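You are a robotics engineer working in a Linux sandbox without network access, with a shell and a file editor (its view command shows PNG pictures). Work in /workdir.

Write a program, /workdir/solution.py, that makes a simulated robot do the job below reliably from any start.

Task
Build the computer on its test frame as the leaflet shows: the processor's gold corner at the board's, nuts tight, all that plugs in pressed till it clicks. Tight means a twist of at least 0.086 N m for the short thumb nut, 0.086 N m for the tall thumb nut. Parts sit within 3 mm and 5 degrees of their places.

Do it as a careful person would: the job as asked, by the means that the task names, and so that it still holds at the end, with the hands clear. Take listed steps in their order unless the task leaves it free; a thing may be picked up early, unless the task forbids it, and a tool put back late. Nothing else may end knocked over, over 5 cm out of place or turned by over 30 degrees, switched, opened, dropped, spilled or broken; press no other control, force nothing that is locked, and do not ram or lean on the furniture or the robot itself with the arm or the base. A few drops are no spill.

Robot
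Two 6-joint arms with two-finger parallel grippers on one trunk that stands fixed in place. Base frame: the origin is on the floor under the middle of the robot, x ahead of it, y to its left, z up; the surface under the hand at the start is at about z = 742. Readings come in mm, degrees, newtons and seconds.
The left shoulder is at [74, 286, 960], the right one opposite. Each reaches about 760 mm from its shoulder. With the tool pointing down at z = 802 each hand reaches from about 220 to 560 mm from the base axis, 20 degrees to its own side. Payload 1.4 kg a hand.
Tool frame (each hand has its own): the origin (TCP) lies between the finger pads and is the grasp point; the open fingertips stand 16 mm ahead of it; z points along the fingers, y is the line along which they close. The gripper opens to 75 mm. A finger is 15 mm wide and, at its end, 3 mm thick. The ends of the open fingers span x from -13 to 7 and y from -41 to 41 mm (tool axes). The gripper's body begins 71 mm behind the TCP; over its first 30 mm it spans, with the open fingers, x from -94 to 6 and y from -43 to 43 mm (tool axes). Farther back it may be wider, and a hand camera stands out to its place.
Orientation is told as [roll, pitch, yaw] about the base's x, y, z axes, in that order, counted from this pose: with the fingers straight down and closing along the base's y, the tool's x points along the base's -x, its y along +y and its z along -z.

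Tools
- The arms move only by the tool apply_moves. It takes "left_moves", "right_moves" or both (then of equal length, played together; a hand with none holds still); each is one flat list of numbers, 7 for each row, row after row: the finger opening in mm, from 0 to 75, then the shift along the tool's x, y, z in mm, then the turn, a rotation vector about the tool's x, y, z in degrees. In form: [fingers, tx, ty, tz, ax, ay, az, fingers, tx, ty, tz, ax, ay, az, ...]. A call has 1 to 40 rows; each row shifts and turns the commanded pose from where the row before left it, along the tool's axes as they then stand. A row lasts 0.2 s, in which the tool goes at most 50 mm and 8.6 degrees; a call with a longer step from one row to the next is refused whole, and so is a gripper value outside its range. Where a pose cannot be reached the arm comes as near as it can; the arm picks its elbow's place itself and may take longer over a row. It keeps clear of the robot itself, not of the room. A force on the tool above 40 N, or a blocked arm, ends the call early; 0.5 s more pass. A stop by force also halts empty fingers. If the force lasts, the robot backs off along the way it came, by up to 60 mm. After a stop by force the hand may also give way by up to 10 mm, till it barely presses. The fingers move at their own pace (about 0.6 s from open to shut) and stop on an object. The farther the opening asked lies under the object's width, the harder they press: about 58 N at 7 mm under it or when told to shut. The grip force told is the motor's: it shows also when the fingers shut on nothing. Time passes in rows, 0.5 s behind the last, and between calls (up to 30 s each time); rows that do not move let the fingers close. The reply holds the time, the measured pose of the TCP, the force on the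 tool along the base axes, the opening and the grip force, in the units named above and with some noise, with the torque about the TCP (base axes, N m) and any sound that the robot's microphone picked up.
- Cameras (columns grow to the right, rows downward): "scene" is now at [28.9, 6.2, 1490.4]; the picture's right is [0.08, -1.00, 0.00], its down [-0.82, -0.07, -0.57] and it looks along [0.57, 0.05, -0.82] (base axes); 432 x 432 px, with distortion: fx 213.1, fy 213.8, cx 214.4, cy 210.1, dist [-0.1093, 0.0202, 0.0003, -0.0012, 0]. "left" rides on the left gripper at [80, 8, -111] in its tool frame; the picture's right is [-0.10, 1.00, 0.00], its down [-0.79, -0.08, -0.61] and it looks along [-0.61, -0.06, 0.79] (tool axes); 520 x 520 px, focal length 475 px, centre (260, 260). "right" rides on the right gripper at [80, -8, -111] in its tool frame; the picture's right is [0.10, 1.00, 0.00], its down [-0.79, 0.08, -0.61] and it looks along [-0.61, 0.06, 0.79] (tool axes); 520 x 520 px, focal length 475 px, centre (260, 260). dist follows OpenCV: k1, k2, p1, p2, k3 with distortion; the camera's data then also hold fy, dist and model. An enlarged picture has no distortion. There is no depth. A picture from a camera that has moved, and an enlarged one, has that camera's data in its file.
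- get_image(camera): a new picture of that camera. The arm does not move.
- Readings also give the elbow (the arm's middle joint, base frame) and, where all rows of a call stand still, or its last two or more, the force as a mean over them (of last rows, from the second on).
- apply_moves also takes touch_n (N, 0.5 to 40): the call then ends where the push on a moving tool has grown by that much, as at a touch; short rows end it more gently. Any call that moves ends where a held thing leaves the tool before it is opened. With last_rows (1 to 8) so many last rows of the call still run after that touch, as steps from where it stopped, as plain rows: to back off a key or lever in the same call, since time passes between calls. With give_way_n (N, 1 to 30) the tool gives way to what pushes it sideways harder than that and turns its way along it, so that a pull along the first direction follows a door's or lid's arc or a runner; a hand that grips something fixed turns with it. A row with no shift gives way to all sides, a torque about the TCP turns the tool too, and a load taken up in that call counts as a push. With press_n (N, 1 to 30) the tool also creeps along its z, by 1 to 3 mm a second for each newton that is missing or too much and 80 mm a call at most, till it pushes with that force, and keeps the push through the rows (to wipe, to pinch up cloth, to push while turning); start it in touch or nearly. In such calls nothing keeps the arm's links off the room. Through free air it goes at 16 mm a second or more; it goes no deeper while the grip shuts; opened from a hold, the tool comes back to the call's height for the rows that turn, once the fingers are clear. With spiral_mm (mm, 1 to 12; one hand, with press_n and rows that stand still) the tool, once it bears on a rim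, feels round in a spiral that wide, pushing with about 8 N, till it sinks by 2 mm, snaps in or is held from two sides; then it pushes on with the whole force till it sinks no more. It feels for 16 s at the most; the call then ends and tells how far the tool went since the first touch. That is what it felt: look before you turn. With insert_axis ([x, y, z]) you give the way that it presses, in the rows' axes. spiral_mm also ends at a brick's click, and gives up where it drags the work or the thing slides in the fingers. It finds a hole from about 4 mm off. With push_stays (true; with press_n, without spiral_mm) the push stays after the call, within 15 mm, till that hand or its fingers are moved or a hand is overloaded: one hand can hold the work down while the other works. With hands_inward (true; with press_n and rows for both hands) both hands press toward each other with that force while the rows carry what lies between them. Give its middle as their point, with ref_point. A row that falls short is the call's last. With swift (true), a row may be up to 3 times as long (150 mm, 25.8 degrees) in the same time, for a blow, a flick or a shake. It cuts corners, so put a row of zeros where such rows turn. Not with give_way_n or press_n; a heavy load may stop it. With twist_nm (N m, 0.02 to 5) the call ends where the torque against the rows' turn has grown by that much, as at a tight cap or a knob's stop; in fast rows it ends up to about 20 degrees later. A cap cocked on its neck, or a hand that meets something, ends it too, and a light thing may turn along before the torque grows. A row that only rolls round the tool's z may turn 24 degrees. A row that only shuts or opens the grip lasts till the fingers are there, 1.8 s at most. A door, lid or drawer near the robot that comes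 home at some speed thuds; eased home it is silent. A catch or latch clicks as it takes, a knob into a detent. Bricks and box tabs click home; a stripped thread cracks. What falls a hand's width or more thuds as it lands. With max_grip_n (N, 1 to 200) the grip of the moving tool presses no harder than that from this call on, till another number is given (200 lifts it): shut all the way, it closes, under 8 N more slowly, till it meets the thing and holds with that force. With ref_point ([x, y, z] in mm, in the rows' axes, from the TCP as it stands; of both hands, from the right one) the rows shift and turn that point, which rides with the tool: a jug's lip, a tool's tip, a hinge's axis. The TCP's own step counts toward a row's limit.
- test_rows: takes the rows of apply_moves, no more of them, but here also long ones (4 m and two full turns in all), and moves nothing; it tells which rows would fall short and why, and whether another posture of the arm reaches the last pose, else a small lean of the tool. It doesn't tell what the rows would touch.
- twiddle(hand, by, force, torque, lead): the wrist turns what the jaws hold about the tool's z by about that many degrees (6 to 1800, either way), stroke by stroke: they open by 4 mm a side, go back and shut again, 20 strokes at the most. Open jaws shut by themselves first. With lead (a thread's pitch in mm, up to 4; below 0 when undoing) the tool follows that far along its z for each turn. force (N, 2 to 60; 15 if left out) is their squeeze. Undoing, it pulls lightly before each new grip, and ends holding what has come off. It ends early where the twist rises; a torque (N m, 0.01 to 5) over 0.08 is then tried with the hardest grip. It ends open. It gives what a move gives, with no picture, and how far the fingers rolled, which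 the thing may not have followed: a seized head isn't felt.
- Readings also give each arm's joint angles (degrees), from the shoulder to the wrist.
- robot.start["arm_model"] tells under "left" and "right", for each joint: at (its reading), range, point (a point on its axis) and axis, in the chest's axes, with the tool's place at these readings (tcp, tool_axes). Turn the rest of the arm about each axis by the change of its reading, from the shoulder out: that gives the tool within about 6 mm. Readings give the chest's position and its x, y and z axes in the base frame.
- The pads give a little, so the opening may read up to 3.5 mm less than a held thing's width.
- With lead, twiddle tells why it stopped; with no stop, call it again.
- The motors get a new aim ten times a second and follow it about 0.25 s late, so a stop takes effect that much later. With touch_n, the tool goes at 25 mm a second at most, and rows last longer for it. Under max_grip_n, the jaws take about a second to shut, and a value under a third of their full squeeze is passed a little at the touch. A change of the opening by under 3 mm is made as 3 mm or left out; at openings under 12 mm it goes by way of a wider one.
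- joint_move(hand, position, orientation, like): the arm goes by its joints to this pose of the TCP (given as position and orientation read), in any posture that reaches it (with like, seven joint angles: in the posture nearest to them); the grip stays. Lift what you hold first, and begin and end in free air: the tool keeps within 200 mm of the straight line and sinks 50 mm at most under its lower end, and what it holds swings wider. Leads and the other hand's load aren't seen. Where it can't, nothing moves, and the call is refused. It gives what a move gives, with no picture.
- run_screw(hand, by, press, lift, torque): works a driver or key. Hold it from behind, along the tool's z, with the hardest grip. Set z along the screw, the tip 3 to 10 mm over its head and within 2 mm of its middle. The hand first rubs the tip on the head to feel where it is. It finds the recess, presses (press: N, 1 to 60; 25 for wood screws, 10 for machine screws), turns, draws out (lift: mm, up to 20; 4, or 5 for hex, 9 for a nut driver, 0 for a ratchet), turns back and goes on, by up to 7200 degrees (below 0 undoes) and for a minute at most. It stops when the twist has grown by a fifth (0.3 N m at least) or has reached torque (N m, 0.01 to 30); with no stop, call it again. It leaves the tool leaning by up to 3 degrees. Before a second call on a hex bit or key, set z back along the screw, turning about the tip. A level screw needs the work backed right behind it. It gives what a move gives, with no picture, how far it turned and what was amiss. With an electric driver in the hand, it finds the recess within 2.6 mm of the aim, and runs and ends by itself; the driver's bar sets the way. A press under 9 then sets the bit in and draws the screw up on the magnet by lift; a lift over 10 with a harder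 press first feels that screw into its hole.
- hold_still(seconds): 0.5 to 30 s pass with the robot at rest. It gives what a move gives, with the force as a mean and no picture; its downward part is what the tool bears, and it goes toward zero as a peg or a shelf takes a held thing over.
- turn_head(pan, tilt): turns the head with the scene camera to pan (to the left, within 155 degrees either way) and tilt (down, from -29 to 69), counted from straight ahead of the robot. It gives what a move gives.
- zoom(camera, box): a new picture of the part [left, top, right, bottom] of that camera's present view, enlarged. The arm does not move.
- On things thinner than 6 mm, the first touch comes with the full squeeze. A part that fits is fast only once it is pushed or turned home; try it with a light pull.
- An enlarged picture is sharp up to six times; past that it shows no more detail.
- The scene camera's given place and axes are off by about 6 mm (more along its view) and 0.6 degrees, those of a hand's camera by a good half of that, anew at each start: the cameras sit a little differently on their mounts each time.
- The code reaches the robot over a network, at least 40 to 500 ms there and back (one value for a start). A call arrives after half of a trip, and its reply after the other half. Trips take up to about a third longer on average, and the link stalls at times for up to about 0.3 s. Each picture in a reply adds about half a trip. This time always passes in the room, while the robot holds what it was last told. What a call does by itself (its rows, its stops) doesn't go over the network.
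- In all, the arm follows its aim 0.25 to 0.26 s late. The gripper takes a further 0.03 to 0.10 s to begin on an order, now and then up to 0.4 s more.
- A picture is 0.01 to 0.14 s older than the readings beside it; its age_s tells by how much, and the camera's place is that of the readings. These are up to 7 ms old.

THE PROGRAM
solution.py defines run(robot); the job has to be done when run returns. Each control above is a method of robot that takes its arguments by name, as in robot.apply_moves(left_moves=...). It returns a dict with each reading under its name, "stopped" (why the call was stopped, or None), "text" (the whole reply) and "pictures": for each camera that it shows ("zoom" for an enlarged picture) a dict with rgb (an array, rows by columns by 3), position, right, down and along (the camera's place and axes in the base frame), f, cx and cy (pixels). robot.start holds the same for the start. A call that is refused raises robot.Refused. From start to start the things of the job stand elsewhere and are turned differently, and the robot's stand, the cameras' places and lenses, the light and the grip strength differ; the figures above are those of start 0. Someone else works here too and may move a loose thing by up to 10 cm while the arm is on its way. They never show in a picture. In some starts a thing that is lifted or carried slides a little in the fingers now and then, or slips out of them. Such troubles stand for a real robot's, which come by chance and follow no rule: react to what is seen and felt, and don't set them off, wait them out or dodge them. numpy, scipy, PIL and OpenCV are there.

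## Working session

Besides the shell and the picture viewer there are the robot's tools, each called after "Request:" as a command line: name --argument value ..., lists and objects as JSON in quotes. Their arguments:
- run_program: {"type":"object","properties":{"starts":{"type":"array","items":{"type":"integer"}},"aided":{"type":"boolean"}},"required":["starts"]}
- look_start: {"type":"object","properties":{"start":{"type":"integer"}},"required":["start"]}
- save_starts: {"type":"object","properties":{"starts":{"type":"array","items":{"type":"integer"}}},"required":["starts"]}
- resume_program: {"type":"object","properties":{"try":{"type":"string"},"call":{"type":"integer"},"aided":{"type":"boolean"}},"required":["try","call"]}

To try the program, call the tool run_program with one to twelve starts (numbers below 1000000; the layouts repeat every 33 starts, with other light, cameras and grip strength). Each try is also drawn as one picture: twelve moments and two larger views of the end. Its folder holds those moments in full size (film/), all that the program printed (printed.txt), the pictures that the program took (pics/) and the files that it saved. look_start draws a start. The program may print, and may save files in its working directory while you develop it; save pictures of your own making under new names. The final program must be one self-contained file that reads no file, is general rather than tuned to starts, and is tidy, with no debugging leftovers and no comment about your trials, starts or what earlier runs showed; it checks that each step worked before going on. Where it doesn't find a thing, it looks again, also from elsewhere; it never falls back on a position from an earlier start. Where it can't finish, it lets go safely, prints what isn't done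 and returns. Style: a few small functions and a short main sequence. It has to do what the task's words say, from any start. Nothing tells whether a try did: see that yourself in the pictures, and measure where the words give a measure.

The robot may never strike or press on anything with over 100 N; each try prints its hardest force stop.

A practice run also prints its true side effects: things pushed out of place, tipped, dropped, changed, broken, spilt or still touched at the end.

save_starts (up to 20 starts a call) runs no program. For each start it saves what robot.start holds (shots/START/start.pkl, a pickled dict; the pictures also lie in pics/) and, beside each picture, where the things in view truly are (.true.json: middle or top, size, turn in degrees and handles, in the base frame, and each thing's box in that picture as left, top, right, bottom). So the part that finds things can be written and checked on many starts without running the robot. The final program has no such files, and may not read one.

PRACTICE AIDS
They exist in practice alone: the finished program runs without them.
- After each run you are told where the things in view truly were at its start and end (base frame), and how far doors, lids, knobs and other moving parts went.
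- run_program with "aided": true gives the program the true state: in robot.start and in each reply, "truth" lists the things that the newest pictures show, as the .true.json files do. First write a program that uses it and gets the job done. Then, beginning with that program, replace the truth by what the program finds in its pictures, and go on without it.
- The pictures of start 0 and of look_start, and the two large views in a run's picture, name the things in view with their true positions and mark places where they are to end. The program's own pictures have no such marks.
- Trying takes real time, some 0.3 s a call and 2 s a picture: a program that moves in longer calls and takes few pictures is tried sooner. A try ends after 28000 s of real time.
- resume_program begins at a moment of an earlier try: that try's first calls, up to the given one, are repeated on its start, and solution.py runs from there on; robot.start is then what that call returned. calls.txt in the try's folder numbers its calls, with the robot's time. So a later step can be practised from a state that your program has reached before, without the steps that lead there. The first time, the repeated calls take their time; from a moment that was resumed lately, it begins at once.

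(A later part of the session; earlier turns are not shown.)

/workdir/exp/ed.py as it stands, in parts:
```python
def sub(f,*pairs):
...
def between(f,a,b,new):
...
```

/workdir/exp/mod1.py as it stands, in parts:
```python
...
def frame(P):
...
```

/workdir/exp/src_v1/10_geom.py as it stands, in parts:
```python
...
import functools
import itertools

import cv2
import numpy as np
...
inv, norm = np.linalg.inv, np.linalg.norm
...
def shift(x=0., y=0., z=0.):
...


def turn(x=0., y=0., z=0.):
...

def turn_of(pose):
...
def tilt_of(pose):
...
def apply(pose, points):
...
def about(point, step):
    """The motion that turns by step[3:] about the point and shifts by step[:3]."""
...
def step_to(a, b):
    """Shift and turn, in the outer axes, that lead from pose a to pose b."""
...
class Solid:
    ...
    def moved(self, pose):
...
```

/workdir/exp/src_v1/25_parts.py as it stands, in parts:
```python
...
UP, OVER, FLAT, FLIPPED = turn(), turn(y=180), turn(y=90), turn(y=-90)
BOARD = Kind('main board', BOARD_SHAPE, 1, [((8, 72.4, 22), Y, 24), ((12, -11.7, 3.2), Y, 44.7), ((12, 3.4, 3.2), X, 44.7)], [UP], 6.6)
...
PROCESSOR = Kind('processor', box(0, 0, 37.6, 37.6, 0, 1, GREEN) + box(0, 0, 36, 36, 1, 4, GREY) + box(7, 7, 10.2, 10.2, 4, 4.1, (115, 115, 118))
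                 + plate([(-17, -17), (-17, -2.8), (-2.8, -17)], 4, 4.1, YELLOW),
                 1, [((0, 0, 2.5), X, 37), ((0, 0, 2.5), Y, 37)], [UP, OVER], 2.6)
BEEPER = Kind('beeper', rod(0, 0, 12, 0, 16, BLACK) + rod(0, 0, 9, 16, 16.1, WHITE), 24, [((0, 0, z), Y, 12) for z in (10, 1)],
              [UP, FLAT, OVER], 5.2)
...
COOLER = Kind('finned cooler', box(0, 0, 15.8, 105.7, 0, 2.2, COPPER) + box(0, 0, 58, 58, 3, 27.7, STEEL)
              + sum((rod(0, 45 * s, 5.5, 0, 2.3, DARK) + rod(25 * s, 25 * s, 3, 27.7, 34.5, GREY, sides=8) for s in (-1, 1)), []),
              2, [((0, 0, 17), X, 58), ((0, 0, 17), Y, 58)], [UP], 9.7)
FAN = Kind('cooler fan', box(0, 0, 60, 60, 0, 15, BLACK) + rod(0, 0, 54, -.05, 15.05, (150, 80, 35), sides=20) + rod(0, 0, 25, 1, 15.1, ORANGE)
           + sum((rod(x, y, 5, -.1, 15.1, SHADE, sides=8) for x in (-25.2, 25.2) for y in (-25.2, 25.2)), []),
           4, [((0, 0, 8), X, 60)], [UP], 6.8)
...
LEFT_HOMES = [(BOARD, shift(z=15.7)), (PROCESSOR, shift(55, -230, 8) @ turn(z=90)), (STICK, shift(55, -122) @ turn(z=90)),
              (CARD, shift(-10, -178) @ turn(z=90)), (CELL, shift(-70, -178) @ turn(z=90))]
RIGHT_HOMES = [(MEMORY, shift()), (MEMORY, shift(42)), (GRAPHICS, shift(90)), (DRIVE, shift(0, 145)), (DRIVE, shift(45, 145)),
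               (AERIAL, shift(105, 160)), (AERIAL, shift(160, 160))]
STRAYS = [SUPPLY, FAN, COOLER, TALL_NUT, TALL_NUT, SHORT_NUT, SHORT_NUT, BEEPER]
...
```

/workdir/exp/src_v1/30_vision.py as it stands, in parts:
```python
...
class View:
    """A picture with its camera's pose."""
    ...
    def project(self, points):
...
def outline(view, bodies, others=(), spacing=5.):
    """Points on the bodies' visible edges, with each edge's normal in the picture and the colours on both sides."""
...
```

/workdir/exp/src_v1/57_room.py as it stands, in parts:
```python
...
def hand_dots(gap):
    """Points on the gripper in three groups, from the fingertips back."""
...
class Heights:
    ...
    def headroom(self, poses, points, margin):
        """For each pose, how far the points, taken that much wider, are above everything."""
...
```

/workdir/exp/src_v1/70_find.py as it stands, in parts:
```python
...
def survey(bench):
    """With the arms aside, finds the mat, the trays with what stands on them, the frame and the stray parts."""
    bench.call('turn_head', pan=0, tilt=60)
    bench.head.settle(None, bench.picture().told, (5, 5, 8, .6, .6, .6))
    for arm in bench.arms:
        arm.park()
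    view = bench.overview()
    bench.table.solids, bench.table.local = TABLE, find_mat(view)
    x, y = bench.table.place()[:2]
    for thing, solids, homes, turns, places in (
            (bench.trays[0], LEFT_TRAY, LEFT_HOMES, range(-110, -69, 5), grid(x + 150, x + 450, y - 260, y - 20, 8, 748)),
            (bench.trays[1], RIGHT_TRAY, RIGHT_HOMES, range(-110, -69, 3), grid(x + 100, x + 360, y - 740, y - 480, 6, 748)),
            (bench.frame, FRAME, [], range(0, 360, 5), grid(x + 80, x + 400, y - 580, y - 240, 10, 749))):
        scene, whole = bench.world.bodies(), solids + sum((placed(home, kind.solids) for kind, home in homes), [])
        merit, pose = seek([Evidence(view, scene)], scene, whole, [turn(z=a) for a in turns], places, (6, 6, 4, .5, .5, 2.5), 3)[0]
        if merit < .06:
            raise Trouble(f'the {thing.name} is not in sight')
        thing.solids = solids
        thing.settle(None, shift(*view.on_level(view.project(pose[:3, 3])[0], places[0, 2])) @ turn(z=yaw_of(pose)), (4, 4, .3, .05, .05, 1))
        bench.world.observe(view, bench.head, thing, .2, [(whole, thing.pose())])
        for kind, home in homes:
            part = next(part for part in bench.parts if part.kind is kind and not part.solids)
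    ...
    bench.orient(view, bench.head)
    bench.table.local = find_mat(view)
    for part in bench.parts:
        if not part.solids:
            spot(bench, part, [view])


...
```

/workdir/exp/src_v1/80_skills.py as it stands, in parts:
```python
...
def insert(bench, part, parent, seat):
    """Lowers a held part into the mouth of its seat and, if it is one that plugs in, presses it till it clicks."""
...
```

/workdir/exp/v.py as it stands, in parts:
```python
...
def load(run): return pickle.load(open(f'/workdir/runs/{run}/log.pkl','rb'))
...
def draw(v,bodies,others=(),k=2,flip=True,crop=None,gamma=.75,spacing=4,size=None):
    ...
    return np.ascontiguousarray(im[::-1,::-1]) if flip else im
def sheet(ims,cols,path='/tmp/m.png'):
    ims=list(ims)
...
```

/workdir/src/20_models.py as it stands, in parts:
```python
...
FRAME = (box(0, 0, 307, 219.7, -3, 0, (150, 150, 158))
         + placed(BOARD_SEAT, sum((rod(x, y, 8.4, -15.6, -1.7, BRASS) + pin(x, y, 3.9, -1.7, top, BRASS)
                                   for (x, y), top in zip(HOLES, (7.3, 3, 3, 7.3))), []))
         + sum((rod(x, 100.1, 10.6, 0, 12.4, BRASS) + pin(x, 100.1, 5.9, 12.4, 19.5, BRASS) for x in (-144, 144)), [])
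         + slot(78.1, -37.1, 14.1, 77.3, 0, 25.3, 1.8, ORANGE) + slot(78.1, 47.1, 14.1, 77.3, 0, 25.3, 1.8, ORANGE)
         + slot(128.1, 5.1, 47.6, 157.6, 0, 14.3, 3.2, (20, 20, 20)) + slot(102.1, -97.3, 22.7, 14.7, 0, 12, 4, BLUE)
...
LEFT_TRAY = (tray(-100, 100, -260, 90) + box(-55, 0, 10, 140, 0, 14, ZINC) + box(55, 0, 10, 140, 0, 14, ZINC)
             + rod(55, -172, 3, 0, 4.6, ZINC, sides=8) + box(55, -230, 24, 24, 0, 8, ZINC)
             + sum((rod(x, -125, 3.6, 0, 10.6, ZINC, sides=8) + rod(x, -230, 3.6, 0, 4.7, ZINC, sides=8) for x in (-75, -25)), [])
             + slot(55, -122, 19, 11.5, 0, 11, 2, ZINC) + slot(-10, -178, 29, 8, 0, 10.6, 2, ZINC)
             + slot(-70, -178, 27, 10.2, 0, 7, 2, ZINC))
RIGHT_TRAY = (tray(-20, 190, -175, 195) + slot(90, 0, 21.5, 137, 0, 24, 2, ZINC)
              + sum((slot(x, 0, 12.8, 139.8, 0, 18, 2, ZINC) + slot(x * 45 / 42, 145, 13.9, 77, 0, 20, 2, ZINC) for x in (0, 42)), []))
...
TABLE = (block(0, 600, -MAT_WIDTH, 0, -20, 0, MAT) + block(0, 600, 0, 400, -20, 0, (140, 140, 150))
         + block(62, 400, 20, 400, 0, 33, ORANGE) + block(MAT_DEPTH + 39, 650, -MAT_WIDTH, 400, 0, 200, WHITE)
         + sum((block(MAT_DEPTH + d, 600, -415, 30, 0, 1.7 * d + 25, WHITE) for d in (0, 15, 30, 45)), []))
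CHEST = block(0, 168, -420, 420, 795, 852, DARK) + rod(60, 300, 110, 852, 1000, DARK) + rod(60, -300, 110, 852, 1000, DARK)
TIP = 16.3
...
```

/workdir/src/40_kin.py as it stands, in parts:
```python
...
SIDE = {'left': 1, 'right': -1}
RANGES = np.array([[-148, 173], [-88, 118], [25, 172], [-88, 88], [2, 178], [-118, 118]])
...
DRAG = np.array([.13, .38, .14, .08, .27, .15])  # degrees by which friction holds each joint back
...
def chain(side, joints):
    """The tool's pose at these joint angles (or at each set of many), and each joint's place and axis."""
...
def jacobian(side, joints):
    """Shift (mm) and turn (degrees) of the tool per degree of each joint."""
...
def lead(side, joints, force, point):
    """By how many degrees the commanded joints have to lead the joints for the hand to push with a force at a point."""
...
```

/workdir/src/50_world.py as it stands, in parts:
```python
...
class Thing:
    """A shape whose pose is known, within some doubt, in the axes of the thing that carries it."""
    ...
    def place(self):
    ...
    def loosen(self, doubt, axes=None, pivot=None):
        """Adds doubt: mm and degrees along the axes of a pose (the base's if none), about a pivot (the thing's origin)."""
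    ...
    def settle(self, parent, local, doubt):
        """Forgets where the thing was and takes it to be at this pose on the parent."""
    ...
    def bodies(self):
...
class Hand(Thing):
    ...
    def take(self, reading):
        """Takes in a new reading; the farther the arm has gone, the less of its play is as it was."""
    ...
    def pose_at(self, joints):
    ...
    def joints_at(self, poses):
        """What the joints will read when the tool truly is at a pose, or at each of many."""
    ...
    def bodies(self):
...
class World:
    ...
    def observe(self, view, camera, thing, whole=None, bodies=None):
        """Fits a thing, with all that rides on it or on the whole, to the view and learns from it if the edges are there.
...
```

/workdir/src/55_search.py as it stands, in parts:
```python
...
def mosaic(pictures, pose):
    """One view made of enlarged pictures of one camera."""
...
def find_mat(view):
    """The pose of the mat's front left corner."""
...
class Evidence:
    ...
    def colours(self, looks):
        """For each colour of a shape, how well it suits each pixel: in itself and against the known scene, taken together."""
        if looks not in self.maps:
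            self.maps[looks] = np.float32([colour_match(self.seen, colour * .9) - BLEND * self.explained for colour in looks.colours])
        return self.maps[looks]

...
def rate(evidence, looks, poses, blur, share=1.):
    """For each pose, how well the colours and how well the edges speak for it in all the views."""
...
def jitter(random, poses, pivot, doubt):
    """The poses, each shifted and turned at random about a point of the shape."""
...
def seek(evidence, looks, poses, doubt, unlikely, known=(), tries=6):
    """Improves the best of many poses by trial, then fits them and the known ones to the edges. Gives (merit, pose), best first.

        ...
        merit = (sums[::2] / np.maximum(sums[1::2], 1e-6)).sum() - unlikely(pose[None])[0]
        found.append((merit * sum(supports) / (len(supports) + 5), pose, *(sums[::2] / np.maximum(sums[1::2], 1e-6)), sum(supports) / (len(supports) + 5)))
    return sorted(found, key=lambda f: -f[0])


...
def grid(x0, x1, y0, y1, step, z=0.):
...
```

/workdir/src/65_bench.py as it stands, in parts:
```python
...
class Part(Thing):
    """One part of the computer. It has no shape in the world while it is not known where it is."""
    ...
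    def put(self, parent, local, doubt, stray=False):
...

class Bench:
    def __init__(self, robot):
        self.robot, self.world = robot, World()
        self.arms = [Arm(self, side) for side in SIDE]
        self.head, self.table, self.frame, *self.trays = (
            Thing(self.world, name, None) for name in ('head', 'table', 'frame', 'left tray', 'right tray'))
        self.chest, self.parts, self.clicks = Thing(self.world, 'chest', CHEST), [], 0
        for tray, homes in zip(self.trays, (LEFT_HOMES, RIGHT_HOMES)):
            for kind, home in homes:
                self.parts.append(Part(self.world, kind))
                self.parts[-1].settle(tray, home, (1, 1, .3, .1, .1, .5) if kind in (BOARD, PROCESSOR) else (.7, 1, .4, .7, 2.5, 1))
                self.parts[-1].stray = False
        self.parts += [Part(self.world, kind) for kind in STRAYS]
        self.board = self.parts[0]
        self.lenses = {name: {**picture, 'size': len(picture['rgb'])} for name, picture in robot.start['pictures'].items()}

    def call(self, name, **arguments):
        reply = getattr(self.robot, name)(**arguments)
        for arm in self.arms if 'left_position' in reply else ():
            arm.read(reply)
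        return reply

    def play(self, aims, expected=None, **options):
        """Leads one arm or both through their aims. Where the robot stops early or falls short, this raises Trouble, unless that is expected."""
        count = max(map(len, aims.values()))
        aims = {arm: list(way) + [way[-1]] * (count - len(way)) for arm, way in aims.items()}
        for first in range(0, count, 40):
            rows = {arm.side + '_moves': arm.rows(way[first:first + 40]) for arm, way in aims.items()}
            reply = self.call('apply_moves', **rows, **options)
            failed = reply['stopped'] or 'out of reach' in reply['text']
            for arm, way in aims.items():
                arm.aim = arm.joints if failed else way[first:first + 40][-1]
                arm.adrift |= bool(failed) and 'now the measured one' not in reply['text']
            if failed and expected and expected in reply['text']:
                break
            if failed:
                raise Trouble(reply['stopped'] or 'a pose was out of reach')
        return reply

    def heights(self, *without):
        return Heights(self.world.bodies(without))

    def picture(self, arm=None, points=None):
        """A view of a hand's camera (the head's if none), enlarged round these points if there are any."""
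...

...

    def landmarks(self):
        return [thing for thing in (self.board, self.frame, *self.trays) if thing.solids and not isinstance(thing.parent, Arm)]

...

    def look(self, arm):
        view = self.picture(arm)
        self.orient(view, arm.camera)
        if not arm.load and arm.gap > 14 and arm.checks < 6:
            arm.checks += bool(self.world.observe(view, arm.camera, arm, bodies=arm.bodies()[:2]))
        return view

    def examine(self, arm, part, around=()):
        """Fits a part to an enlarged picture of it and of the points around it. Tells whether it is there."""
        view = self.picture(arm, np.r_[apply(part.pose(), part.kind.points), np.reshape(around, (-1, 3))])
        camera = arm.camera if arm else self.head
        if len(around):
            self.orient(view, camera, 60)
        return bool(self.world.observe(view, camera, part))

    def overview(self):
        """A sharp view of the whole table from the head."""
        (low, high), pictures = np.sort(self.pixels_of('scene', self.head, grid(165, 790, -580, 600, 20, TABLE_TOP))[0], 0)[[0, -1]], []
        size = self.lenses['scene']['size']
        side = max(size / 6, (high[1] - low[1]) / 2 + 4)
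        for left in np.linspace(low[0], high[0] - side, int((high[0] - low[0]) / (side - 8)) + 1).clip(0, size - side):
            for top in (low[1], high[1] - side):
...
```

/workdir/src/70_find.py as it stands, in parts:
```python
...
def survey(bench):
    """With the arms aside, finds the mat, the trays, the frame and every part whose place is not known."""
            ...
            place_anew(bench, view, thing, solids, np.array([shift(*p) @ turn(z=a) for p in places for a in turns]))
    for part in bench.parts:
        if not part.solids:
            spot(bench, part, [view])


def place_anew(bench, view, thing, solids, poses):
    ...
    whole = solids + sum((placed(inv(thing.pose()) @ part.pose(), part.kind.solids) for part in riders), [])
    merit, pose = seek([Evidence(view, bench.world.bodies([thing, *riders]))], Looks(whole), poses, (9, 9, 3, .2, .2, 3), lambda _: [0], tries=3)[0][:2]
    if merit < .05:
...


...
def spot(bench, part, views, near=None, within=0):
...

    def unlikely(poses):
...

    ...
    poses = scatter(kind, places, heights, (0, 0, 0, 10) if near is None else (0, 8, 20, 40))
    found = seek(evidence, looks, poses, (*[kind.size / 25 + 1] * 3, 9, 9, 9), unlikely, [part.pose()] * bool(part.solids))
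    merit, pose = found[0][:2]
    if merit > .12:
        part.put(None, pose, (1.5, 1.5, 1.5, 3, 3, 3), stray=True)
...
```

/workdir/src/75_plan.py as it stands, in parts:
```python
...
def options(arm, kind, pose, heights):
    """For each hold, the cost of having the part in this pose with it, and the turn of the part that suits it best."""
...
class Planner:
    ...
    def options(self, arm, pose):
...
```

```bash
cd /workdir; cat > src/60_arm.py <<'EOF'


# ---------------------------------------------------------------- moving the arms

class Trouble(Exception):
    """A step did not go as planned."""


class Arm(Hand):
    """A hand that can be moved. Its aim, the commanded joints, has to lead the joints by a bias and by their drag."""

    def __init__(self, bench, side):
        super().__init__(bench.world, side)
        self.bench, self.load, self.opening, self.checks, self.adrift = bench, None, 75., 0, False
        self.read(bench.robot.start)
        self.aim, self.bias, self.drag, self.vague = self.joints, np.zeros(6), np.zeros(6), 9.

    def read(self, reply):
        reading = shift(*reply[self.side + '_position'])
        reading[:3, :3] = Rotation.from_euler('xyz', reply[self.side + '_orientation'], degrees=True).as_matrix() * [-1, 1, -1]
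        self.take(reading)
        self.gap, self.force = reply[self.side + '_finger_gap'], np.array(reply[self.side + '_contact_force'])

    def other(self):
        return next(arm for arm in self.bench.arms if arm is not self)

    def tip(self):
        return apply(self.pose(), TIP * Z)

    def steps(self, aims, pace=1.):
        """The aims with enough between them that each is one row from the one before."""
        found, last = [], self.aim
        for aim in np.clip(aims, RANGES[:, 0] + 1, RANGES[:, 1] - 1):
            step = jacobian(self.side, last) @ (aim - last) / pace
            count = int(max(norm(step[:3]) / 40, norm(step[3:]) / 8.1, abs(aim - last).max() / 12 / pace)) + 1
            found += list(np.linspace(last, aim, count + 1)[1:])
            last = aim
        return found

    def rows(self, aims):
        poses = chain(self.side, np.array([self.aim, *aims]))[0]
        return [round(float(v), 4) for step in inv(poses[:-1]) @ poses[1:] for v in (self.opening, *step[:3, 3], *turn_of(step))]

    def follow(self, aims, expected=(), **options):
        return self.bench.play({self: self.steps(aims, 2.5 if options.get('swift') else 1)}, expected, **options)

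    def grip(self, opening):
        self.opening = opening
        return self.follow([self.aim], max_grip_n=200)

    def line(self, *poses):
        """The joints along the straight ways from pose to pose."""
        found = [self.pose()]
        for pose in poses:
            start, step = found[-1], step_to(found[-1], pose)
            count = int(max(norm(step[:3]) / 15, norm(step[3:]) / 5)) + 1
            found += [about(start[:3, 3], step * (k + 1) / count) @ start for k in range(count)]
        return self.joints_at(np.array(found[1:]))

    def led(self, way):
        """The aims that bring the joints along a way."""
        aims = []
        for last, joints in zip([self.joints, *way], way):
            self.drag = np.where(abs(joints - last) > .03, DRAG * np.sign(joints - last), self.drag)
            aims.append(joints + self.bias + self.drag)
        return aims

    def move(self, way, first=(), **options):
        """Leads the joints along a way, after some first aims, and learns the bias from where they stop."""
        start = self.place()
        self.follow([*first, *self.led(way)], **options)
        self.vague += .25 + (norm(self.place() - start) / 70) ** 2
        self.vague /= self.vague + 1
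        self.bias += self.vague * (np.clip(self.aim - self.drag - self.joints, -9, 9) - self.bias)

    def glide(self, *poses):
        self.move(self.line(*poses))

    def reach(self, pose, within):
        """Glides to a pose, again if the fingertips are not within so many mm of their place."""
        for _ in range(3):
            if norm(apply(pose, TIP * Z) - self.tip()) > within:
                self.glide(pose)

    def land(self, poses, force, point):
        """Glides through the poses and at the last presses straight down with a force, at a point."""
        aims = self.led(self.line(*poses))
        self.follow(aims + [aims[-1] + lead(self.side, self.joints, -share * force * Z, point) for share in (0, .5, 1)])

    def push(self, pose, force, point):
        """Pushes with a force at a point, as if the hand were to stay in this pose. Tells whether the arm could."""
        aim = self.joints_at(pose) + self.bias + lead(self.side, self.joints, force, point)
        reply = self.follow(np.linspace(self.aim, aim, 5)[1:], ('out of reach', 'blocked'))
        return not reply['stopped'] and 'out of reach' not in reply['text']

    def lift(self, height):
        """Goes straight up, also with a new load, and there sets the robot's commanded pose anew if it may be off."""
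        goal = shift(z=height) @ self.pose()
        for _ in range(4):
            self.vague += 9
            self.move(self.line(goal), expected=('out of reach',))
            if self.place()[2] > goal[2, 3] - max(8, height / 4):
                break
        else:
            raise Trouble(f'the {self.side} hand is caught')
        if self.adrift:
            pose = chain(self.side, self.joints)[0]
            angles = Rotation.from_matrix(pose[:3, :3] * [-1, 1, -1]).as_euler('xyz', degrees=True)
            self.aim, self.adrift = self.joints, False
            self.bench.call('joint_move', hand=self.side, position=pose[:3, 3].tolist(), orientation=angles.tolist(),
                            like=np.insert(self.aim, 2, 0).tolist())
            self.bias = self.aim - self.joints

    def route(self, pose):
        """The joints on a way up, over everything and down to a pose."""
        goal, heights = self.joints_at(pose), self.bench.heights(self.load, *self.bench.arms)
        points = np.concatenate(hand_dots(self.opening if not self.load else self.gap)
                                + ((apply(self.load.local, self.load.kind.dots),) if self.load else ()))
        poses = np.array([self.pose_at(q) for q in np.linspace(self.joints, goal, int(abs(goal - self.joints).max() / 3) + 3)])
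        height = poses[:, 2, 3] + np.maximum(20 - heights.headroom(poses, points, 18), 0)
        poses[:, 2, 3] = np.minimum(np.maximum.accumulate(height), np.maximum.accumulate(height[::-1])[::-1])
        over = self.joints_at(poses)
        over = np.r_[over[:1], over[:-1:2], over[-1:], over[-1:]]
        down = [shift(z=z) @ pose for z in np.arange(0, max(poses[-1, 2, 3] - pose[2, 3], 1), 25)[::-1]]
        return np.clip(np.r_[self.line(poses[0]), over, self.joints_at(np.array(down))], RANGES[:, 0] + 3, RANGES[:, 1] - 3)

    def travel(self, pose):
        self.vague += 2
        self.move(self.route(pose))
        if self.load:
            self.load.loosen((.5, .1, .5, .3, 1, .3), self.pose(), self.place())

    def park(self):
        pose = shift(150, 520 * SIDE[self.side], 1000) @ turn(z=40 * SIDE[self.side]) @ OVER
        if norm(pose[:3, 3] - self.place()) > 40:
            self.travel(pose)
EOF
grep -n "joints_at\|def pose_at" src/50_world.py; grep -n "BLEND\|STRIPES" src/*.py | cut -c1-120
```

```text
102:    def pose_at(self, joints):
107:    def joints_at(self, poses):
src/55_search.py:72:        stripes = (norm(cv2.GaussianBlur(self.edges, (0, 0), max(2 * self.mm, 3)), axis=2) / STRIPES
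src/55_search.py:79:            self.maps[looks] = np.float32([colour_match(self.seen, colour * .9) - BLEND * self.expla
src/55_search.py:92:        odd = (self.colours(looks).max(0) - (1 - BLEND) * self.explained).clip(0) + norm(self.edges,
src/55_search.py:119:BLEND, STRIPES = .7, .35
```

```bash
cd /workdir; cat > /tmp/e.py <<'EOF'
exec(open('exp/ed.py').read())
sub('60_arm.py','''            pose = chain(self.side, self.joints)[0]
            angles = Rotation.from_matrix(pose[:3, :3] * [-1, 1, -1]).as_euler('xyz', degrees=True)
            self.aim, self.adrift = self.joints, False
            self.bench.call('joint_move', hand=self.side, position=pose[:3, 3].tolist(), orientation=angles.tolist(),
                            like=np.insert(self.aim, 2, 0).tolist())
            self.bias = self.aim - self.joints
''','''            aim, pose, self.adrift = self.joints, chain(self.side, self.joints)[0], False
            angles = Rotation.from_matrix(pose[:3, :3] * [-1, 1, -1]).as_euler('xyz', degrees=True)
            self.bench.call('joint_move', hand=self.side, position=pose[:3, 3].tolist(), orientation=angles.tolist(),
                            like=np.insert(aim, 2, 0).tolist())
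            self.aim, self.bias = aim, aim - self.joints
''')
sub('55_search.py','''

BLEND, STRIPES = .7, .35
''','','- BLEND * self.explained','- .7 * self.explained','(1 - BLEND) * self.explained','.3 * self.explained','/ STRIPES','/ .35',
'''found.append((merit * sum(supports) / (len(supports) + 5), pose, *(sums[::2] / np.maximum(sums[1::2], 1e-6)), sum(supports) / (len(supports) + 5)))
    return sorted(found, key=lambda f: -f[0])''','''found.append((merit * sum(supports) / (len(supports) + 5), pose))
    return max(found, key=lambda f: f[0])''','Gives (merit, pose), best first.','Gives the best merit and its pose.')
sub('70_find.py','lambda _: [0], tries=3)[0][:2]','lambda _: [0], tries=3)','''    found = seek(evidence, looks, poses, (*[kind.size / 25 + 1] * 3, 9, 9, 9), unlikely, [part.pose()] * bool(part.solids))
    merit, pose = found[0][:2]
''','''    merit, pose = seek(evidence, looks, poses, (*[kind.size / 25 + 1] * 3, 9, 9, 9), unlikely, [part.pose()] * bool(part.solids))
''','''    for part in bench.parts:
        if not part.solids:
            spot''','''    bench.table.local = find_mat(view)
    for part in bench.parts:
        if not part.solids:
            spot''')
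between('65_bench.py','class Bench:','    def heights','''class Bench:
    def __init__(self, robot):
        self.robot, self.world, self.clicks, self.troubles = robot, World(), 0, 0
        self.arms = [Arm(self, side) for side in SIDE]
        self.head, self.table, self.frame, *self.trays = (
            Thing(self.world, name, None) for name in ('head', 'table', 'frame', 'left tray', 'right tray'))
        self.chest, self.parts = Thing(self.world, 'chest', CHEST), []
        for tray, homes in zip(self.trays, (LEFT_HOMES, RIGHT_HOMES)):
            for kind, home in homes:
                self.parts.append(Part(self.world, kind))
                self.parts[-1].settle(tray, home, (1, 1, .3, .1, .1, .5) if kind in (BOARD, PROCESSOR) else (.7, 1, .4, .7, 2.5, 1))
                self.parts[-1].stray = False
        self.parts += [Part(self.world, kind) for kind in STRAYS]
        self.board = self.parts[0]
        self.lenses = {name: {**picture, 'size': len(picture['rgb'])} for name, picture in robot.start['pictures'].items()}

    def call(self, name, **arguments):
        try:
            reply = getattr(self.robot, name)(**arguments)
        except self.robot.Refused as refusal:
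            raise Trouble(f'the robot refused: {refusal}')
        for arm in self.arms if 'left_position' in reply else ():
            arm.read(reply)
        self.clicks += 'snap' in reply.get('text', '')
        return reply

    def play(self, aims, expected=(), **options):
        """Leads one arm or both through their aims. Raises Trouble if the robot stops early or falls short, unless that is expected."""
        count = max(map(len, aims.values()))
        aims = {arm: list(way) + [way[-1]] * (count - len(way)) for arm, way in aims.items()}
        for first in range(0, count, 40):
            rows = {arm.side + '_moves': arm.rows(way[first:first + 40]) for arm, way in aims.items()}
            reply = self.call('apply_moves', **rows, **options)
            short = re.search(r'out of reach.*?row (\\d+)', reply['text'])
            for arm, way in aims.items():
                arm.aim = way[first:first + (int(short[1]) if short else 40)][-1]
                arm.adrift |= bool(short or reply['stopped'])
                if reply['stopped']:
                    arm.aim, arm.bias, arm.vague = arm.joints, np.zeros(6), 9.
                    arm.adrift = 'now the measured one' not in reply['text']
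            if short or reply['stopped']:
                if any(words in reply['text'] for words in expected):
                    break
                raise Trouble(reply['stopped'] or 'a pose was out of reach')
        for arm in self.arms:
            if arm.load and arm.gap < .8:
                raise Trouble(f'the {arm.load.name} has left the hand')
        return reply

''')
between('65_bench.py','    def landmarks','    def overview','''    def look(self, arm):
        """Learns from the large things in a hand camera's view where the camera is, and where they are. Gives the view."""
        view, hands = self.picture(arm), [body for hand in self.arms for body in hand.bodies()]
        for thing in (self.frame, self.board, *self.trays):
            if thing.solids and not isinstance(thing.parent, Arm) and len(outline(view, thing.bodies(), hands)[0]) > 150:
                self.world.observe(view, arm.camera, thing)
        if not arm.load and arm.gap > 14 and arm.checks < 6:
            arm.checks += bool(self.world.observe(view, arm.camera, arm, bodies=arm.bodies()[:2]))
        return view

    def examine(self, arm, part, parent=None, seat=None):
        """Fits a part to an enlarged picture, after the parent if that has a seat for it. Gives the view if the part is there."""
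        points = apply(part.pose(), part.kind.points)
        if parent:
            points = np.r_[points, apply(parent.pose() @ seat, grid(-25, 26, -25, 26, 50))]
        view = self.picture(arm, points)
        if parent:
            self.world.observe(view, arm.camera, parent, self.frame)
        return view if self.world.observe(view, arm.camera, part) else None

''')
sub('65_bench.py','''    def picture(self, arm=None, points=None):''','''    def raise_head(self):
        self.call('turn_head', pan=0, tilt=60)
        self.head.settle(None, self.picture().told, (5, 5, 8, .6, .6, .6))

    def picture(self, arm=None, points=None):'''.replace('raise_head','face_table'))
sub('10_geom.py','import itertools\n','import itertools\nimport re\n')
EOF
python /tmp/e.py; cat > exp/fake.py <<'EOF'
def note(*a): pass
def truth(s):
    out={}
    for n in('scene','left','right'):
        for t in json.load(open(f'/workdir/shots/{s}/pics/000_{n}.true.json'))['things']:
            l=out.setdefault(t['name'],[])
            if not any(norm(np.array(t['centre'])-u['centre'])<3 for u in l): l.append(t)
    return out
def surveyed(s):
    R=pickle.load(open(f'/workdir/runs/006_start{s}/survey.pkl','rb')); pics=[r['pictures']['zoom'] for r in R[1:]]
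    class Fake:
        start=globals()['start'](s); Refused=KeyError
        def turn_head(self,**k): return {}
        def get_image(self,camera): return R[0]
    b=Bench(Fake()); b.face_table()
    for a in b.arms:
        a.take(shift(150,520*SIDE[a.side],1000)@turn(z=40*SIDE[a.side])@OVER); a.aim=a.joints
    def ov(): b.view=mosaic(pics,b.head.pose()); return b.view
    b.overview=ov; survey(b); return b
def laid(s):
    L=pickle.load(open(f'/workdir/exp/lay{s}.pkl','rb'))
    class Fake: start=globals()['start'](s)
    b=Bench(Fake())
    for a in b.arms:
        a.take(shift(150,520*SIDE[a.side],1000)@turn(z=40*SIDE[a.side])@OVER); a.aim=a.joints
    for t,sol,P in zip((b.table,b.frame,*b.trays),(TABLE,FRAME,LEFT_TRAY,RIGHT_TRAY),(L['table'],L['frame'],*L['trays'])): t.solids=sol; t.local=P
    for i,(p,P) in enumerate(zip(b.parts,L['parts'])):
        if i<12: p.solids=p.kind.solids
        elif P is not None: p.put(None,P,(1,)*6,stray=True)
    return b
EOF
cat > exp/t_survey.py <<'EOF'
exec(open('exp/v.py').read()); exec(open('exp/fake.py').read())
_seek=seek
def seek(*a,**k):
    t=time.time(); r=_seek(*a,**k); LOG.append((r[0],r[1],time.time()-t)); return r
for s in map(int,sys.argv[1:]):
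    LOG=[]; b=surveyed(s); L=pickle.load(open(f'/workdir/exp/lay{s}.pkl','rb')); ims=[]
    txt=['%.2f d%.0f/%.1f'%(LOG[k][0],norm(step_to(P,t.pose())[:3]),norm(step_to(P,t.pose())[3:])) for k,(t,P) in enumerate(zip((*b.trays,b.frame),(*L['trays'],L['frame'])))]
    for p,(m,P,t) in zip(b.parts[12:],LOG[3:]):
        old=[apply(Q,q.kind.middle) for q,Q in zip(b.parts,L['parts']) if q.kind is p.kind and Q is not None]
        txt.append('%s %.2f d%.0f t%.0f'%(p.name[:4],m,min([norm(o-apply(P,p.kind.middle)) for o in old]+[999]),tilt_of(P)))
        ims.append(draw(b.view,[(p.kind.solids,P)],flip=False,crop=(b.view.project(apply(P,p.kind.middle))[0],int(p.kind.size*1.3+35)),size=150,spacing=5))
    print(s,' | '.join(txt),'%.0fs'%sum(l[2] for l in LOG),flush=True); cv2.imwrite('/tmp/s%d.png'%s,np.hstack(ims))
    pickle.dump(dict(table=b.table.local,frame=b.frame.local,trays=[t.local for t in b.trays],parts=[p.pose() if p.solids else None for p in b.parts]),open(f'/workdir/exp/new{s}.pkl','wb'))
EOF
export OMP_NUM_THREADS=1 OPENBLAS_NUM_THREADS=1; (python exp/t_survey.py 0 1 2 3 4 5 > /tmp/a.txt 2>&1 &  python exp/t_survey.py 6 7 8 9 10 11 > /tmp/b.txt 2>&1; wait); cat /tmp/a.txt /tmp/b.txt
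```

```text
0 0.31 d1/0.1 | 0.38 d0/0.0 | 0.41 d1/0.0 | powe 1.05 d1 t0 | cool 0.62 d2 t1 | finn 0.45 d1 t1 | tall 0.54 d2 t87 | tall 0.38 d7 t92 | shor 0.63 d2 t179 | shor 0.41 d3 t89 | beep 0.50 d2 t107 12s
1 0.34 d1/0.1 | 0.37 d1/0.0 | 0.48 d1/0.0 | powe 1.13 d1 t0 | cool 0.42 d8 t1 | finn 0.30 d2 t1 | tall 0.56 d6 t79 | tall 0.35 d2 t75 | shor 0.48 d4 t90 | shor 0.27 d1 t93 | beep 0.12 d346 t4 12s
2 0.34 d0/0.0 | 0.43 d0/0.0 | 0.40 d0/0.0 | powe 1.14 d1 t1 | cool 0.08 d813 t5 | finn 0.07 d719 t5 | tall 0.65 d4 t0 | tall 0.55 d4 t84 | shor 0.23 d553 t169 | shor 0.35 d3 t92 | beep 0.41 d451 t92 12s
3 0.46 d0/0.1 | 0.37 d0/0.0 | 0.45 d0/0.1 | powe 1.14 d1 t0 | cool 0.52 d2 t1 | finn 0.30 d4 t0 | tall 0.58 d9 t85 | tall 0.57 d3 t83 | shor 0.56 d1 t89 | shor 0.52 d4 t91 | beep 0.69 d2 t97 13s
4 0.30 d1/0.1 | 0.31 d1/0.0 | 0.40 d1/0.1 | powe 1.16 d2 t0 | cool 0.47 d1 t1 | finn 0.35 d3 t0 | tall 0.78 d1 t0 | tall 0.45 d2 t84 | shor 0.46 d1 t91 | shor 0.40 d2 t91 | beep 0.83 d1 t89 13s
5 0.50 d0/0.0 | 0.37 d0/0.0 | 0.37 d0/0.0 | powe 1.05 d3 t0 | cool 0.43 d4 t1 | finn 0.34 d1 t0 | tall 0.69 d3 t85 | tall 0.46 d0 t84 | shor 0.54 d4 t91 | shor 0.52 d1 t91 | beep 0.69 d5 t87 11s
6 0.39 d1/0.1 | 0.39 d0/0.0 | 0.57 d1/0.1 | powe 0.98 d1 t0 | cool 0.50 d2 t1 | finn 0.28 d16 t18 | tall 0.62 d1 t84 | tall 0.41 d2 t86 | shor 0.69 d1 t90 | shor 0.59 d2 t90 | beep 0.30 d482 t170 12s
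7 0.41 d0/0.1 | 0.45 d0/0.0 | 0.41 d0/0.0 | powe 1.11 d1 t0 | cool 0.47 d0 t1 | finn 0.30 d0 t0 | tall 0.55 d1 t81 | tall 0.39 d1 t76 | shor 0.51 d4 t90 | shor 0.45 d1 t93 | beep 0.35 d5 t166 12s
8 0.30 d2/0.0 | 0.40 d1/0.1 | 0.50 d1/0.0 | powe 1.17 d1 t0 | cool 0.51 d2 t7 | finn 0.28 d2 t3 | tall 0.63 d5 t85 | tall 0.62 d1 t85 | shor 0.65 d1 t90 | shor 0.54 d5 t91 | beep 0.72 d2 t96 13s
9 0.26 d3/0.0 | 0.40 d3/0.1 | 0.43 d3/0.0 | powe 1.13 d2 t0 | cool 0.56 d3 t0 | finn 0.31 d6 t0 | tall 0.53 d3 t85 | tall 0.30 d2 t86 | shor 0.41 d3 t93 | shor 0.32 d7 t92 | beep 0.79 d2 t162 12s
10 0.39 d0/0.0 | 0.37 d0/0.1 | 0.44 d0/0.1 | powe 1.00 d1 t0 | cool 0.37 d2 t3 | finn 0.41 d2 t1 | tall 0.51 d5 t83 | tall 0.42 d4 t94 | shor 0.44 d2 t91 | shor 0.37 d2 t88 | beep 0.52 d5 t175 12s
11 0.35 d1/0.0 | 0.38 d1/0.1 | 0.47 d1/0.0 | powe 1.09 d1 t0 | cool 0.51 d2 t1 | finn 0.34 d2 t0 | tall 0.51 d2 t83 | tall 0.39 d5 t82 | shor 0.62 d2 t90 | shor 0.49 d5 t90 | beep 0.80 d2 t87 11s
```

```bash
cd /workdir; rm -f /tmp/m.png; python - <<'EOF'
exec(open('exp/v.py').read()); exec(open('exp/fake.py').read())
ims=[]
for s in (1,2,6):
    R=pickle.load(open(f'/workdir/runs/006_start{s}/survey.pkl','rb')); pics=[r['pictures']['zoom'] for r in R[1:]]
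    v=mosaic(pics,View(R[0]['pictures']['scene']).told)
    im=(255*(v.rgb/255)**.8).astype(np.uint8)[...,::-1].copy()
    kinds=STRAYS
    for f,c in(('lay',(0,255,0)),('new',(0,0,255))):
        L=pickle.load(open(f'exp/{f}{s}.pkl','rb'))
        for k,P in zip(kinds,L['parts'][12:]):
            if P is not None:
                p=v.project(apply(P,k.middle))[0]; cv2.circle(im,tuple(int(a) for a in p),26+4*(f=='new'),c,1); cv2.putText(im,k.name[:4],(int(p[0])+30,int(p[1])+18*(f=='new')),0,.7,c,2)
    p=v.project(np.array([[120,560,742],[120,-520,742],[720,560,742],[720,-520,742.]]))[0]; lo,hi=p.min(0).clip(0).astype(int),p.max(0).astype(int)
    im=im[lo[1]:hi[1],lo[0]:hi[0]]; ims.append(cv2.resize(im,(1300,int(im.shape[0]*1300/im.shape[1])),interpolation=cv2.INTER_AREA))
cv2.imwrite('/tmp/m.png',np.vstack(ims))
EOF
```

```text
(no output)
```

View /tmp/m.png

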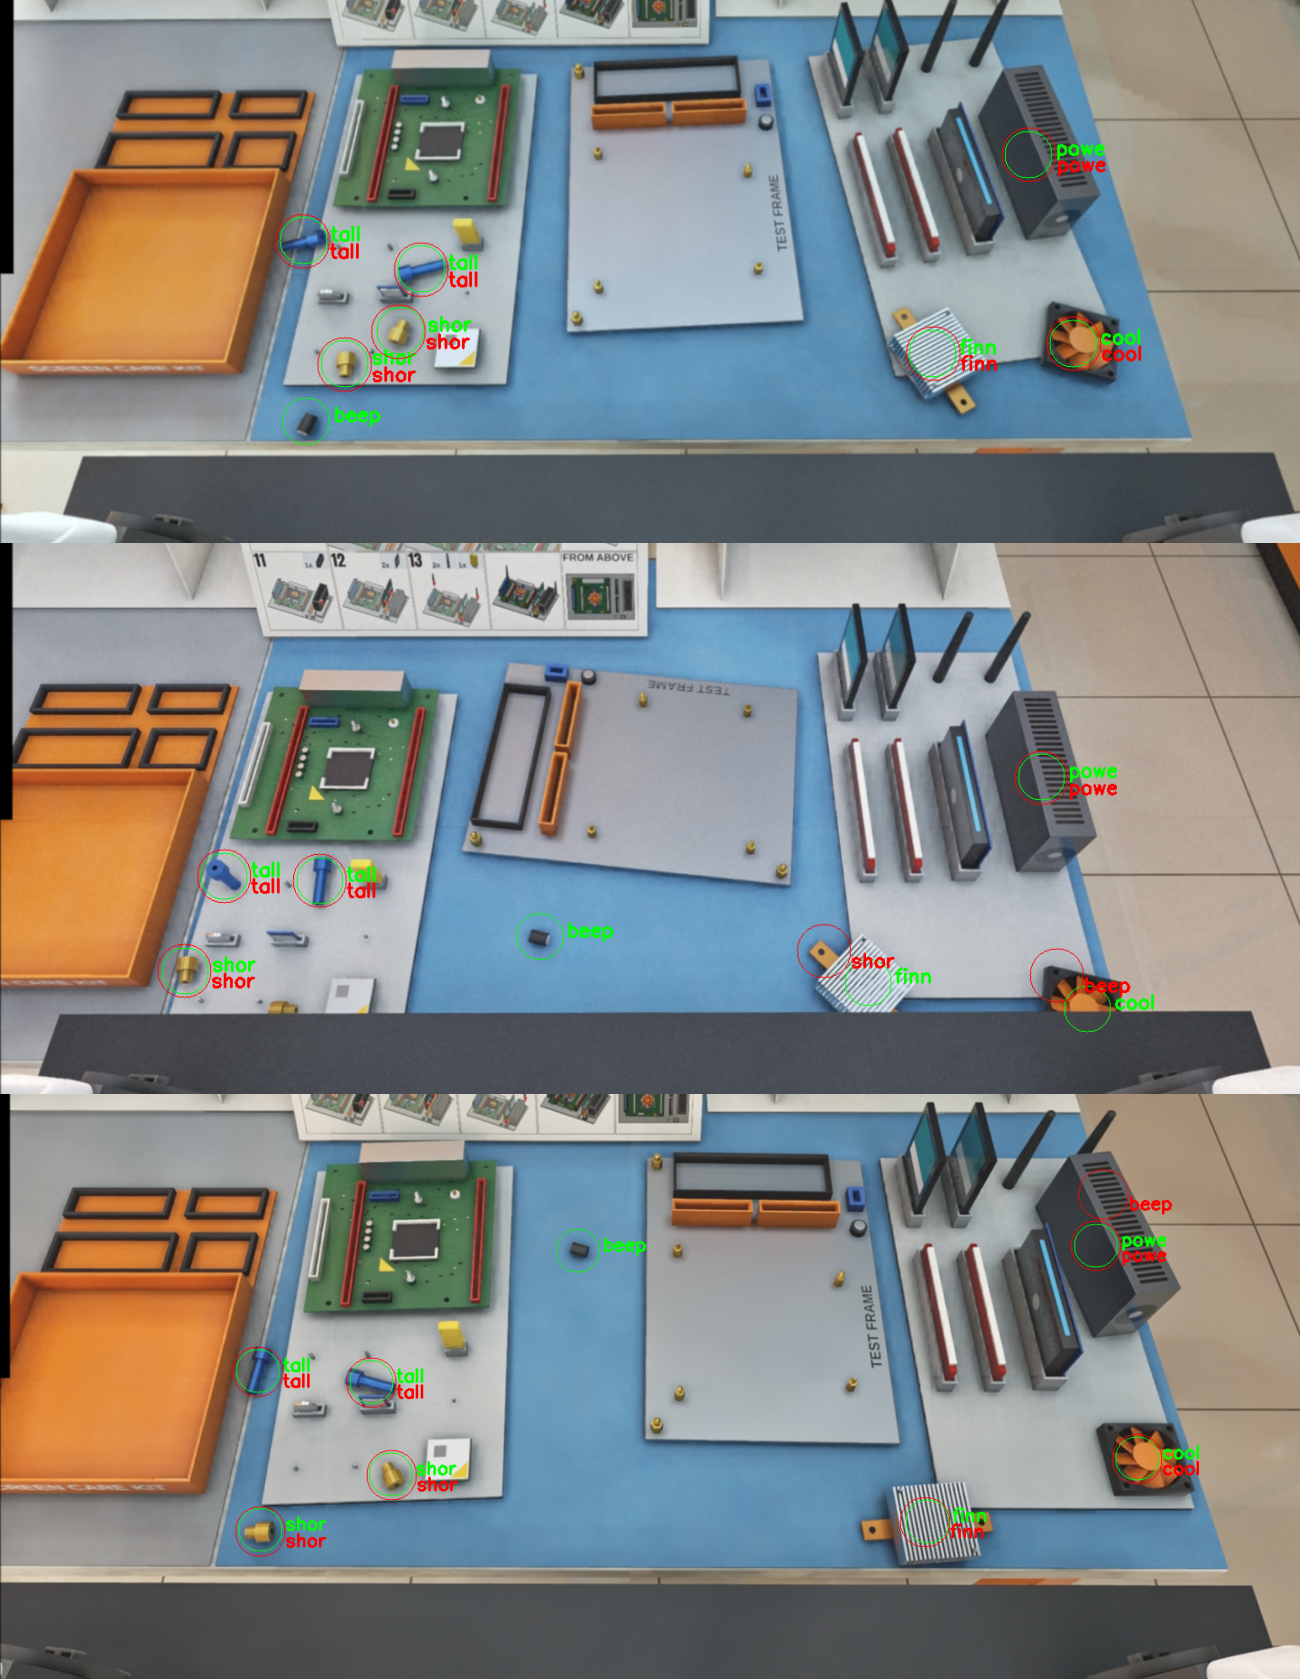

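```bash
cd /workdir; cat > /tmp/t.py <<'EOF'
exec(open('exp/v.py').read()); exec(open('exp/fake.py').read())
_seek=seek; _distinct=distinct
def seek(ev,looks,poses,doubt,unlikely,known=(),tries=6):
    global T
    kind=next((k for k in STRAYS if k.solids is looks.solids),None); T=None
    if kind in KINDS:
        P=L['parts'][12+STRAYS.index(kind)]; T=apply(P,kind.middle),kind
        print(s,kind.name,'known',_seek(ev,looks,jitter(np.random.default_rng(1),np.repeat(P[None],500,0),looks.middle,np.array(doubt)*2),doubt,unlikely)[0], 'rate',[round(float(rate(ev,looks,np.r_[P[None],poses[:900]],f*looks.size/30,sh)[0]),2) for f,sh in((1,.35),(.6,1))],'unl',unlikely(P[None]))
    r=_seek(ev,looks,poses,doubt,unlikely,known,tries); return r
def distinct(poses,scores,looks,gap,count):
    if T and len(poses)>600:
        d=norm(poses[:,:3,:3]@T[1].middle+poses[:,:3,3]-T[0],axis=1)<T[1].size/3; print('   n',d.sum(),'best near',scores[d].max() if d.any() else None,'rank',(scores>scores[d].max()).sum() if d.any() else None,'top',scores.max())
    return _distinct(poses,scores,looks,gap,count)
for s,KINDS in ((6,[BEEPER]),(1,[BEEPER]),(2,[BEEPER,FAN,COOLER])):
    L=pickle.load(open(f'/workdir/exp/lay{s}.pkl','rb')); b=surveyed(s)
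EOF
python /tmp/t.py
```

```text
   n 2784 best near 1.1482562846403153 rank 0 top 1.1482562846403153
   n 3032 best near 1.16788377864642 rank 0 top 1.16788377864642
   n 3022 best near 1.2046664944219643 rank 0 top 1.2046664944219643
6 beeper known 0.8861257285816377 rate [1.04, 0.98] unl [0.]
   n 126 best near 0.8654665008049128 rank 204 top 1.0147912456662667
   n 0 best near None rank None top 0.9099933417461156
   n 0 best near None rank None top 0.8717941837453512
   n 0 best near None rank None top 0.8685016676609589
   n 2747 best near 1.0263688047326351 rank 0 top 1.0263688047326351
   n 2949 best near 1.0719866656672534 rank 0 top 1.0719866656672534
   n 3018 best near 1.1114029303195199 rank 0 top 1.1114029303195199
1 beeper known 0.7470919213107267 rate [0.77, 0.79] unl [0.01]
   n 136 best near 0.8518403803692843 rank 149 top 0.9987890552681942
   n 20 best near 0.7280649891973934 rank 1422 top 1.2191373313031302
   n 0 best near None rank None top 1.0281012315683606
   n 0 best near None rank None top 0.7777961237474537
   n 3042 best near 0.5658495843202607 rank 0 top 0.5658495843202607
   n 3044 best near 0.6042415158432778 rank 0 top 0.6042415158432778
   n 3025 best near 0.6413987859107197 rank 0 top 0.6413987859107197
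2 cooler fan known 0.29457613673229016 rate [0.51, 0.52] unl [0.1]
   n 1902 best near 0.3833030092011338 rank 57 top 0.5133950714129658
   n 354 best near 0.358465654868674 rank 238 top 0.5595968588795182
   n 0 best near None rank None top 0.5450240024417744
   n 0 best near None rank None top 0.5393545537159323
   n 3113 best near 0.5781381453046588 rank 0 top 0.5781381453046588
   n 3060 best near 0.5605306562195888 rank 0 top 0.5605306562195888
   n 3025 best near 0.597078695007409 rank 0 top 0.597078695007409
2 finned cooler known 0.27620327727016664 rate [0.47, 0.57] unl [0.18]
   n 1089 best near 0.47857812621288626 rank 179 top 0.6256213526287041
   n 42 best near 0.5235952287684837 rank 82 top 0.6266985311099668
   n 51 best near 0.5047328749616555 rank 724 top 0.6154702688829881
   n 0 best near None rank None top 0.6072614413743724
   n 2845 best near 1.034086063999618 rank 0 top 1.034086063999618
   n 3013 best near 1.1053763312312688 rank 0 top 1.1053763312312688
   n 3024 best near 1.1174953633128144 rank 0 top 1.1174953633128144
2 beeper known 0.7514655887309908 rate [0.94, 0.9] unl [0.]
   n 86 best near 1.032047087575158 rank 1 top 1.0463909232767634
   n 39 best near 0.969899149370184 rank 10 top 1.0979586839623754
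   n 356 best near 1.0778114613956375 rank 64 top 1.1993969488584408
   n 0 best near None rank None top 1.2367425607180562
```

```bash
cd /workdir; rm -f /tmp/m.png; cat > /tmp/t.py <<'EOF'
exec(open('exp/v.py').read()); exec(open('exp/fake.py').read())
_seek=seek; _distinct=distinct; ims=[]
def seek(ev,looks,poses,doubt,unlikely,known=(),tries=6):
    global T,EV
    T=next((k for k in STRAYS if k.solids is looks.solids),None); EV=ev[0]
    return _seek(ev,looks,poses,doubt,unlikely,known,tries)
def distinct(poses,scores,looks,gap,count):
    r=_distinct(poses,scores,looks,gap,count)
    if T in KINDS and count==150:
        v=EV.view; g=EV.colours(looks)[np.bincount(looks.which).argmax()]; im=np.dstack([np.uint8((g*.5+.5).clip(0,1)*255)]*3)
        for p in v.project(r[:,:3,3])[0]/2: cv2.circle(im,tuple(int(a) for a in p),3,(0,0,255),1)
        ims.append(cv2.resize(im,(900,int(im.shape[0]*900/im.shape[1]))))
    return r
for s,KINDS in ((6,[BEEPER]),(2,[BEEPER,FAN,COOLER])): surveyed(s)
cv2.imwrite('/tmp/m.png',np.vstack(ims))
EOF
python /tmp/t.py
```

```text
(no output)
```

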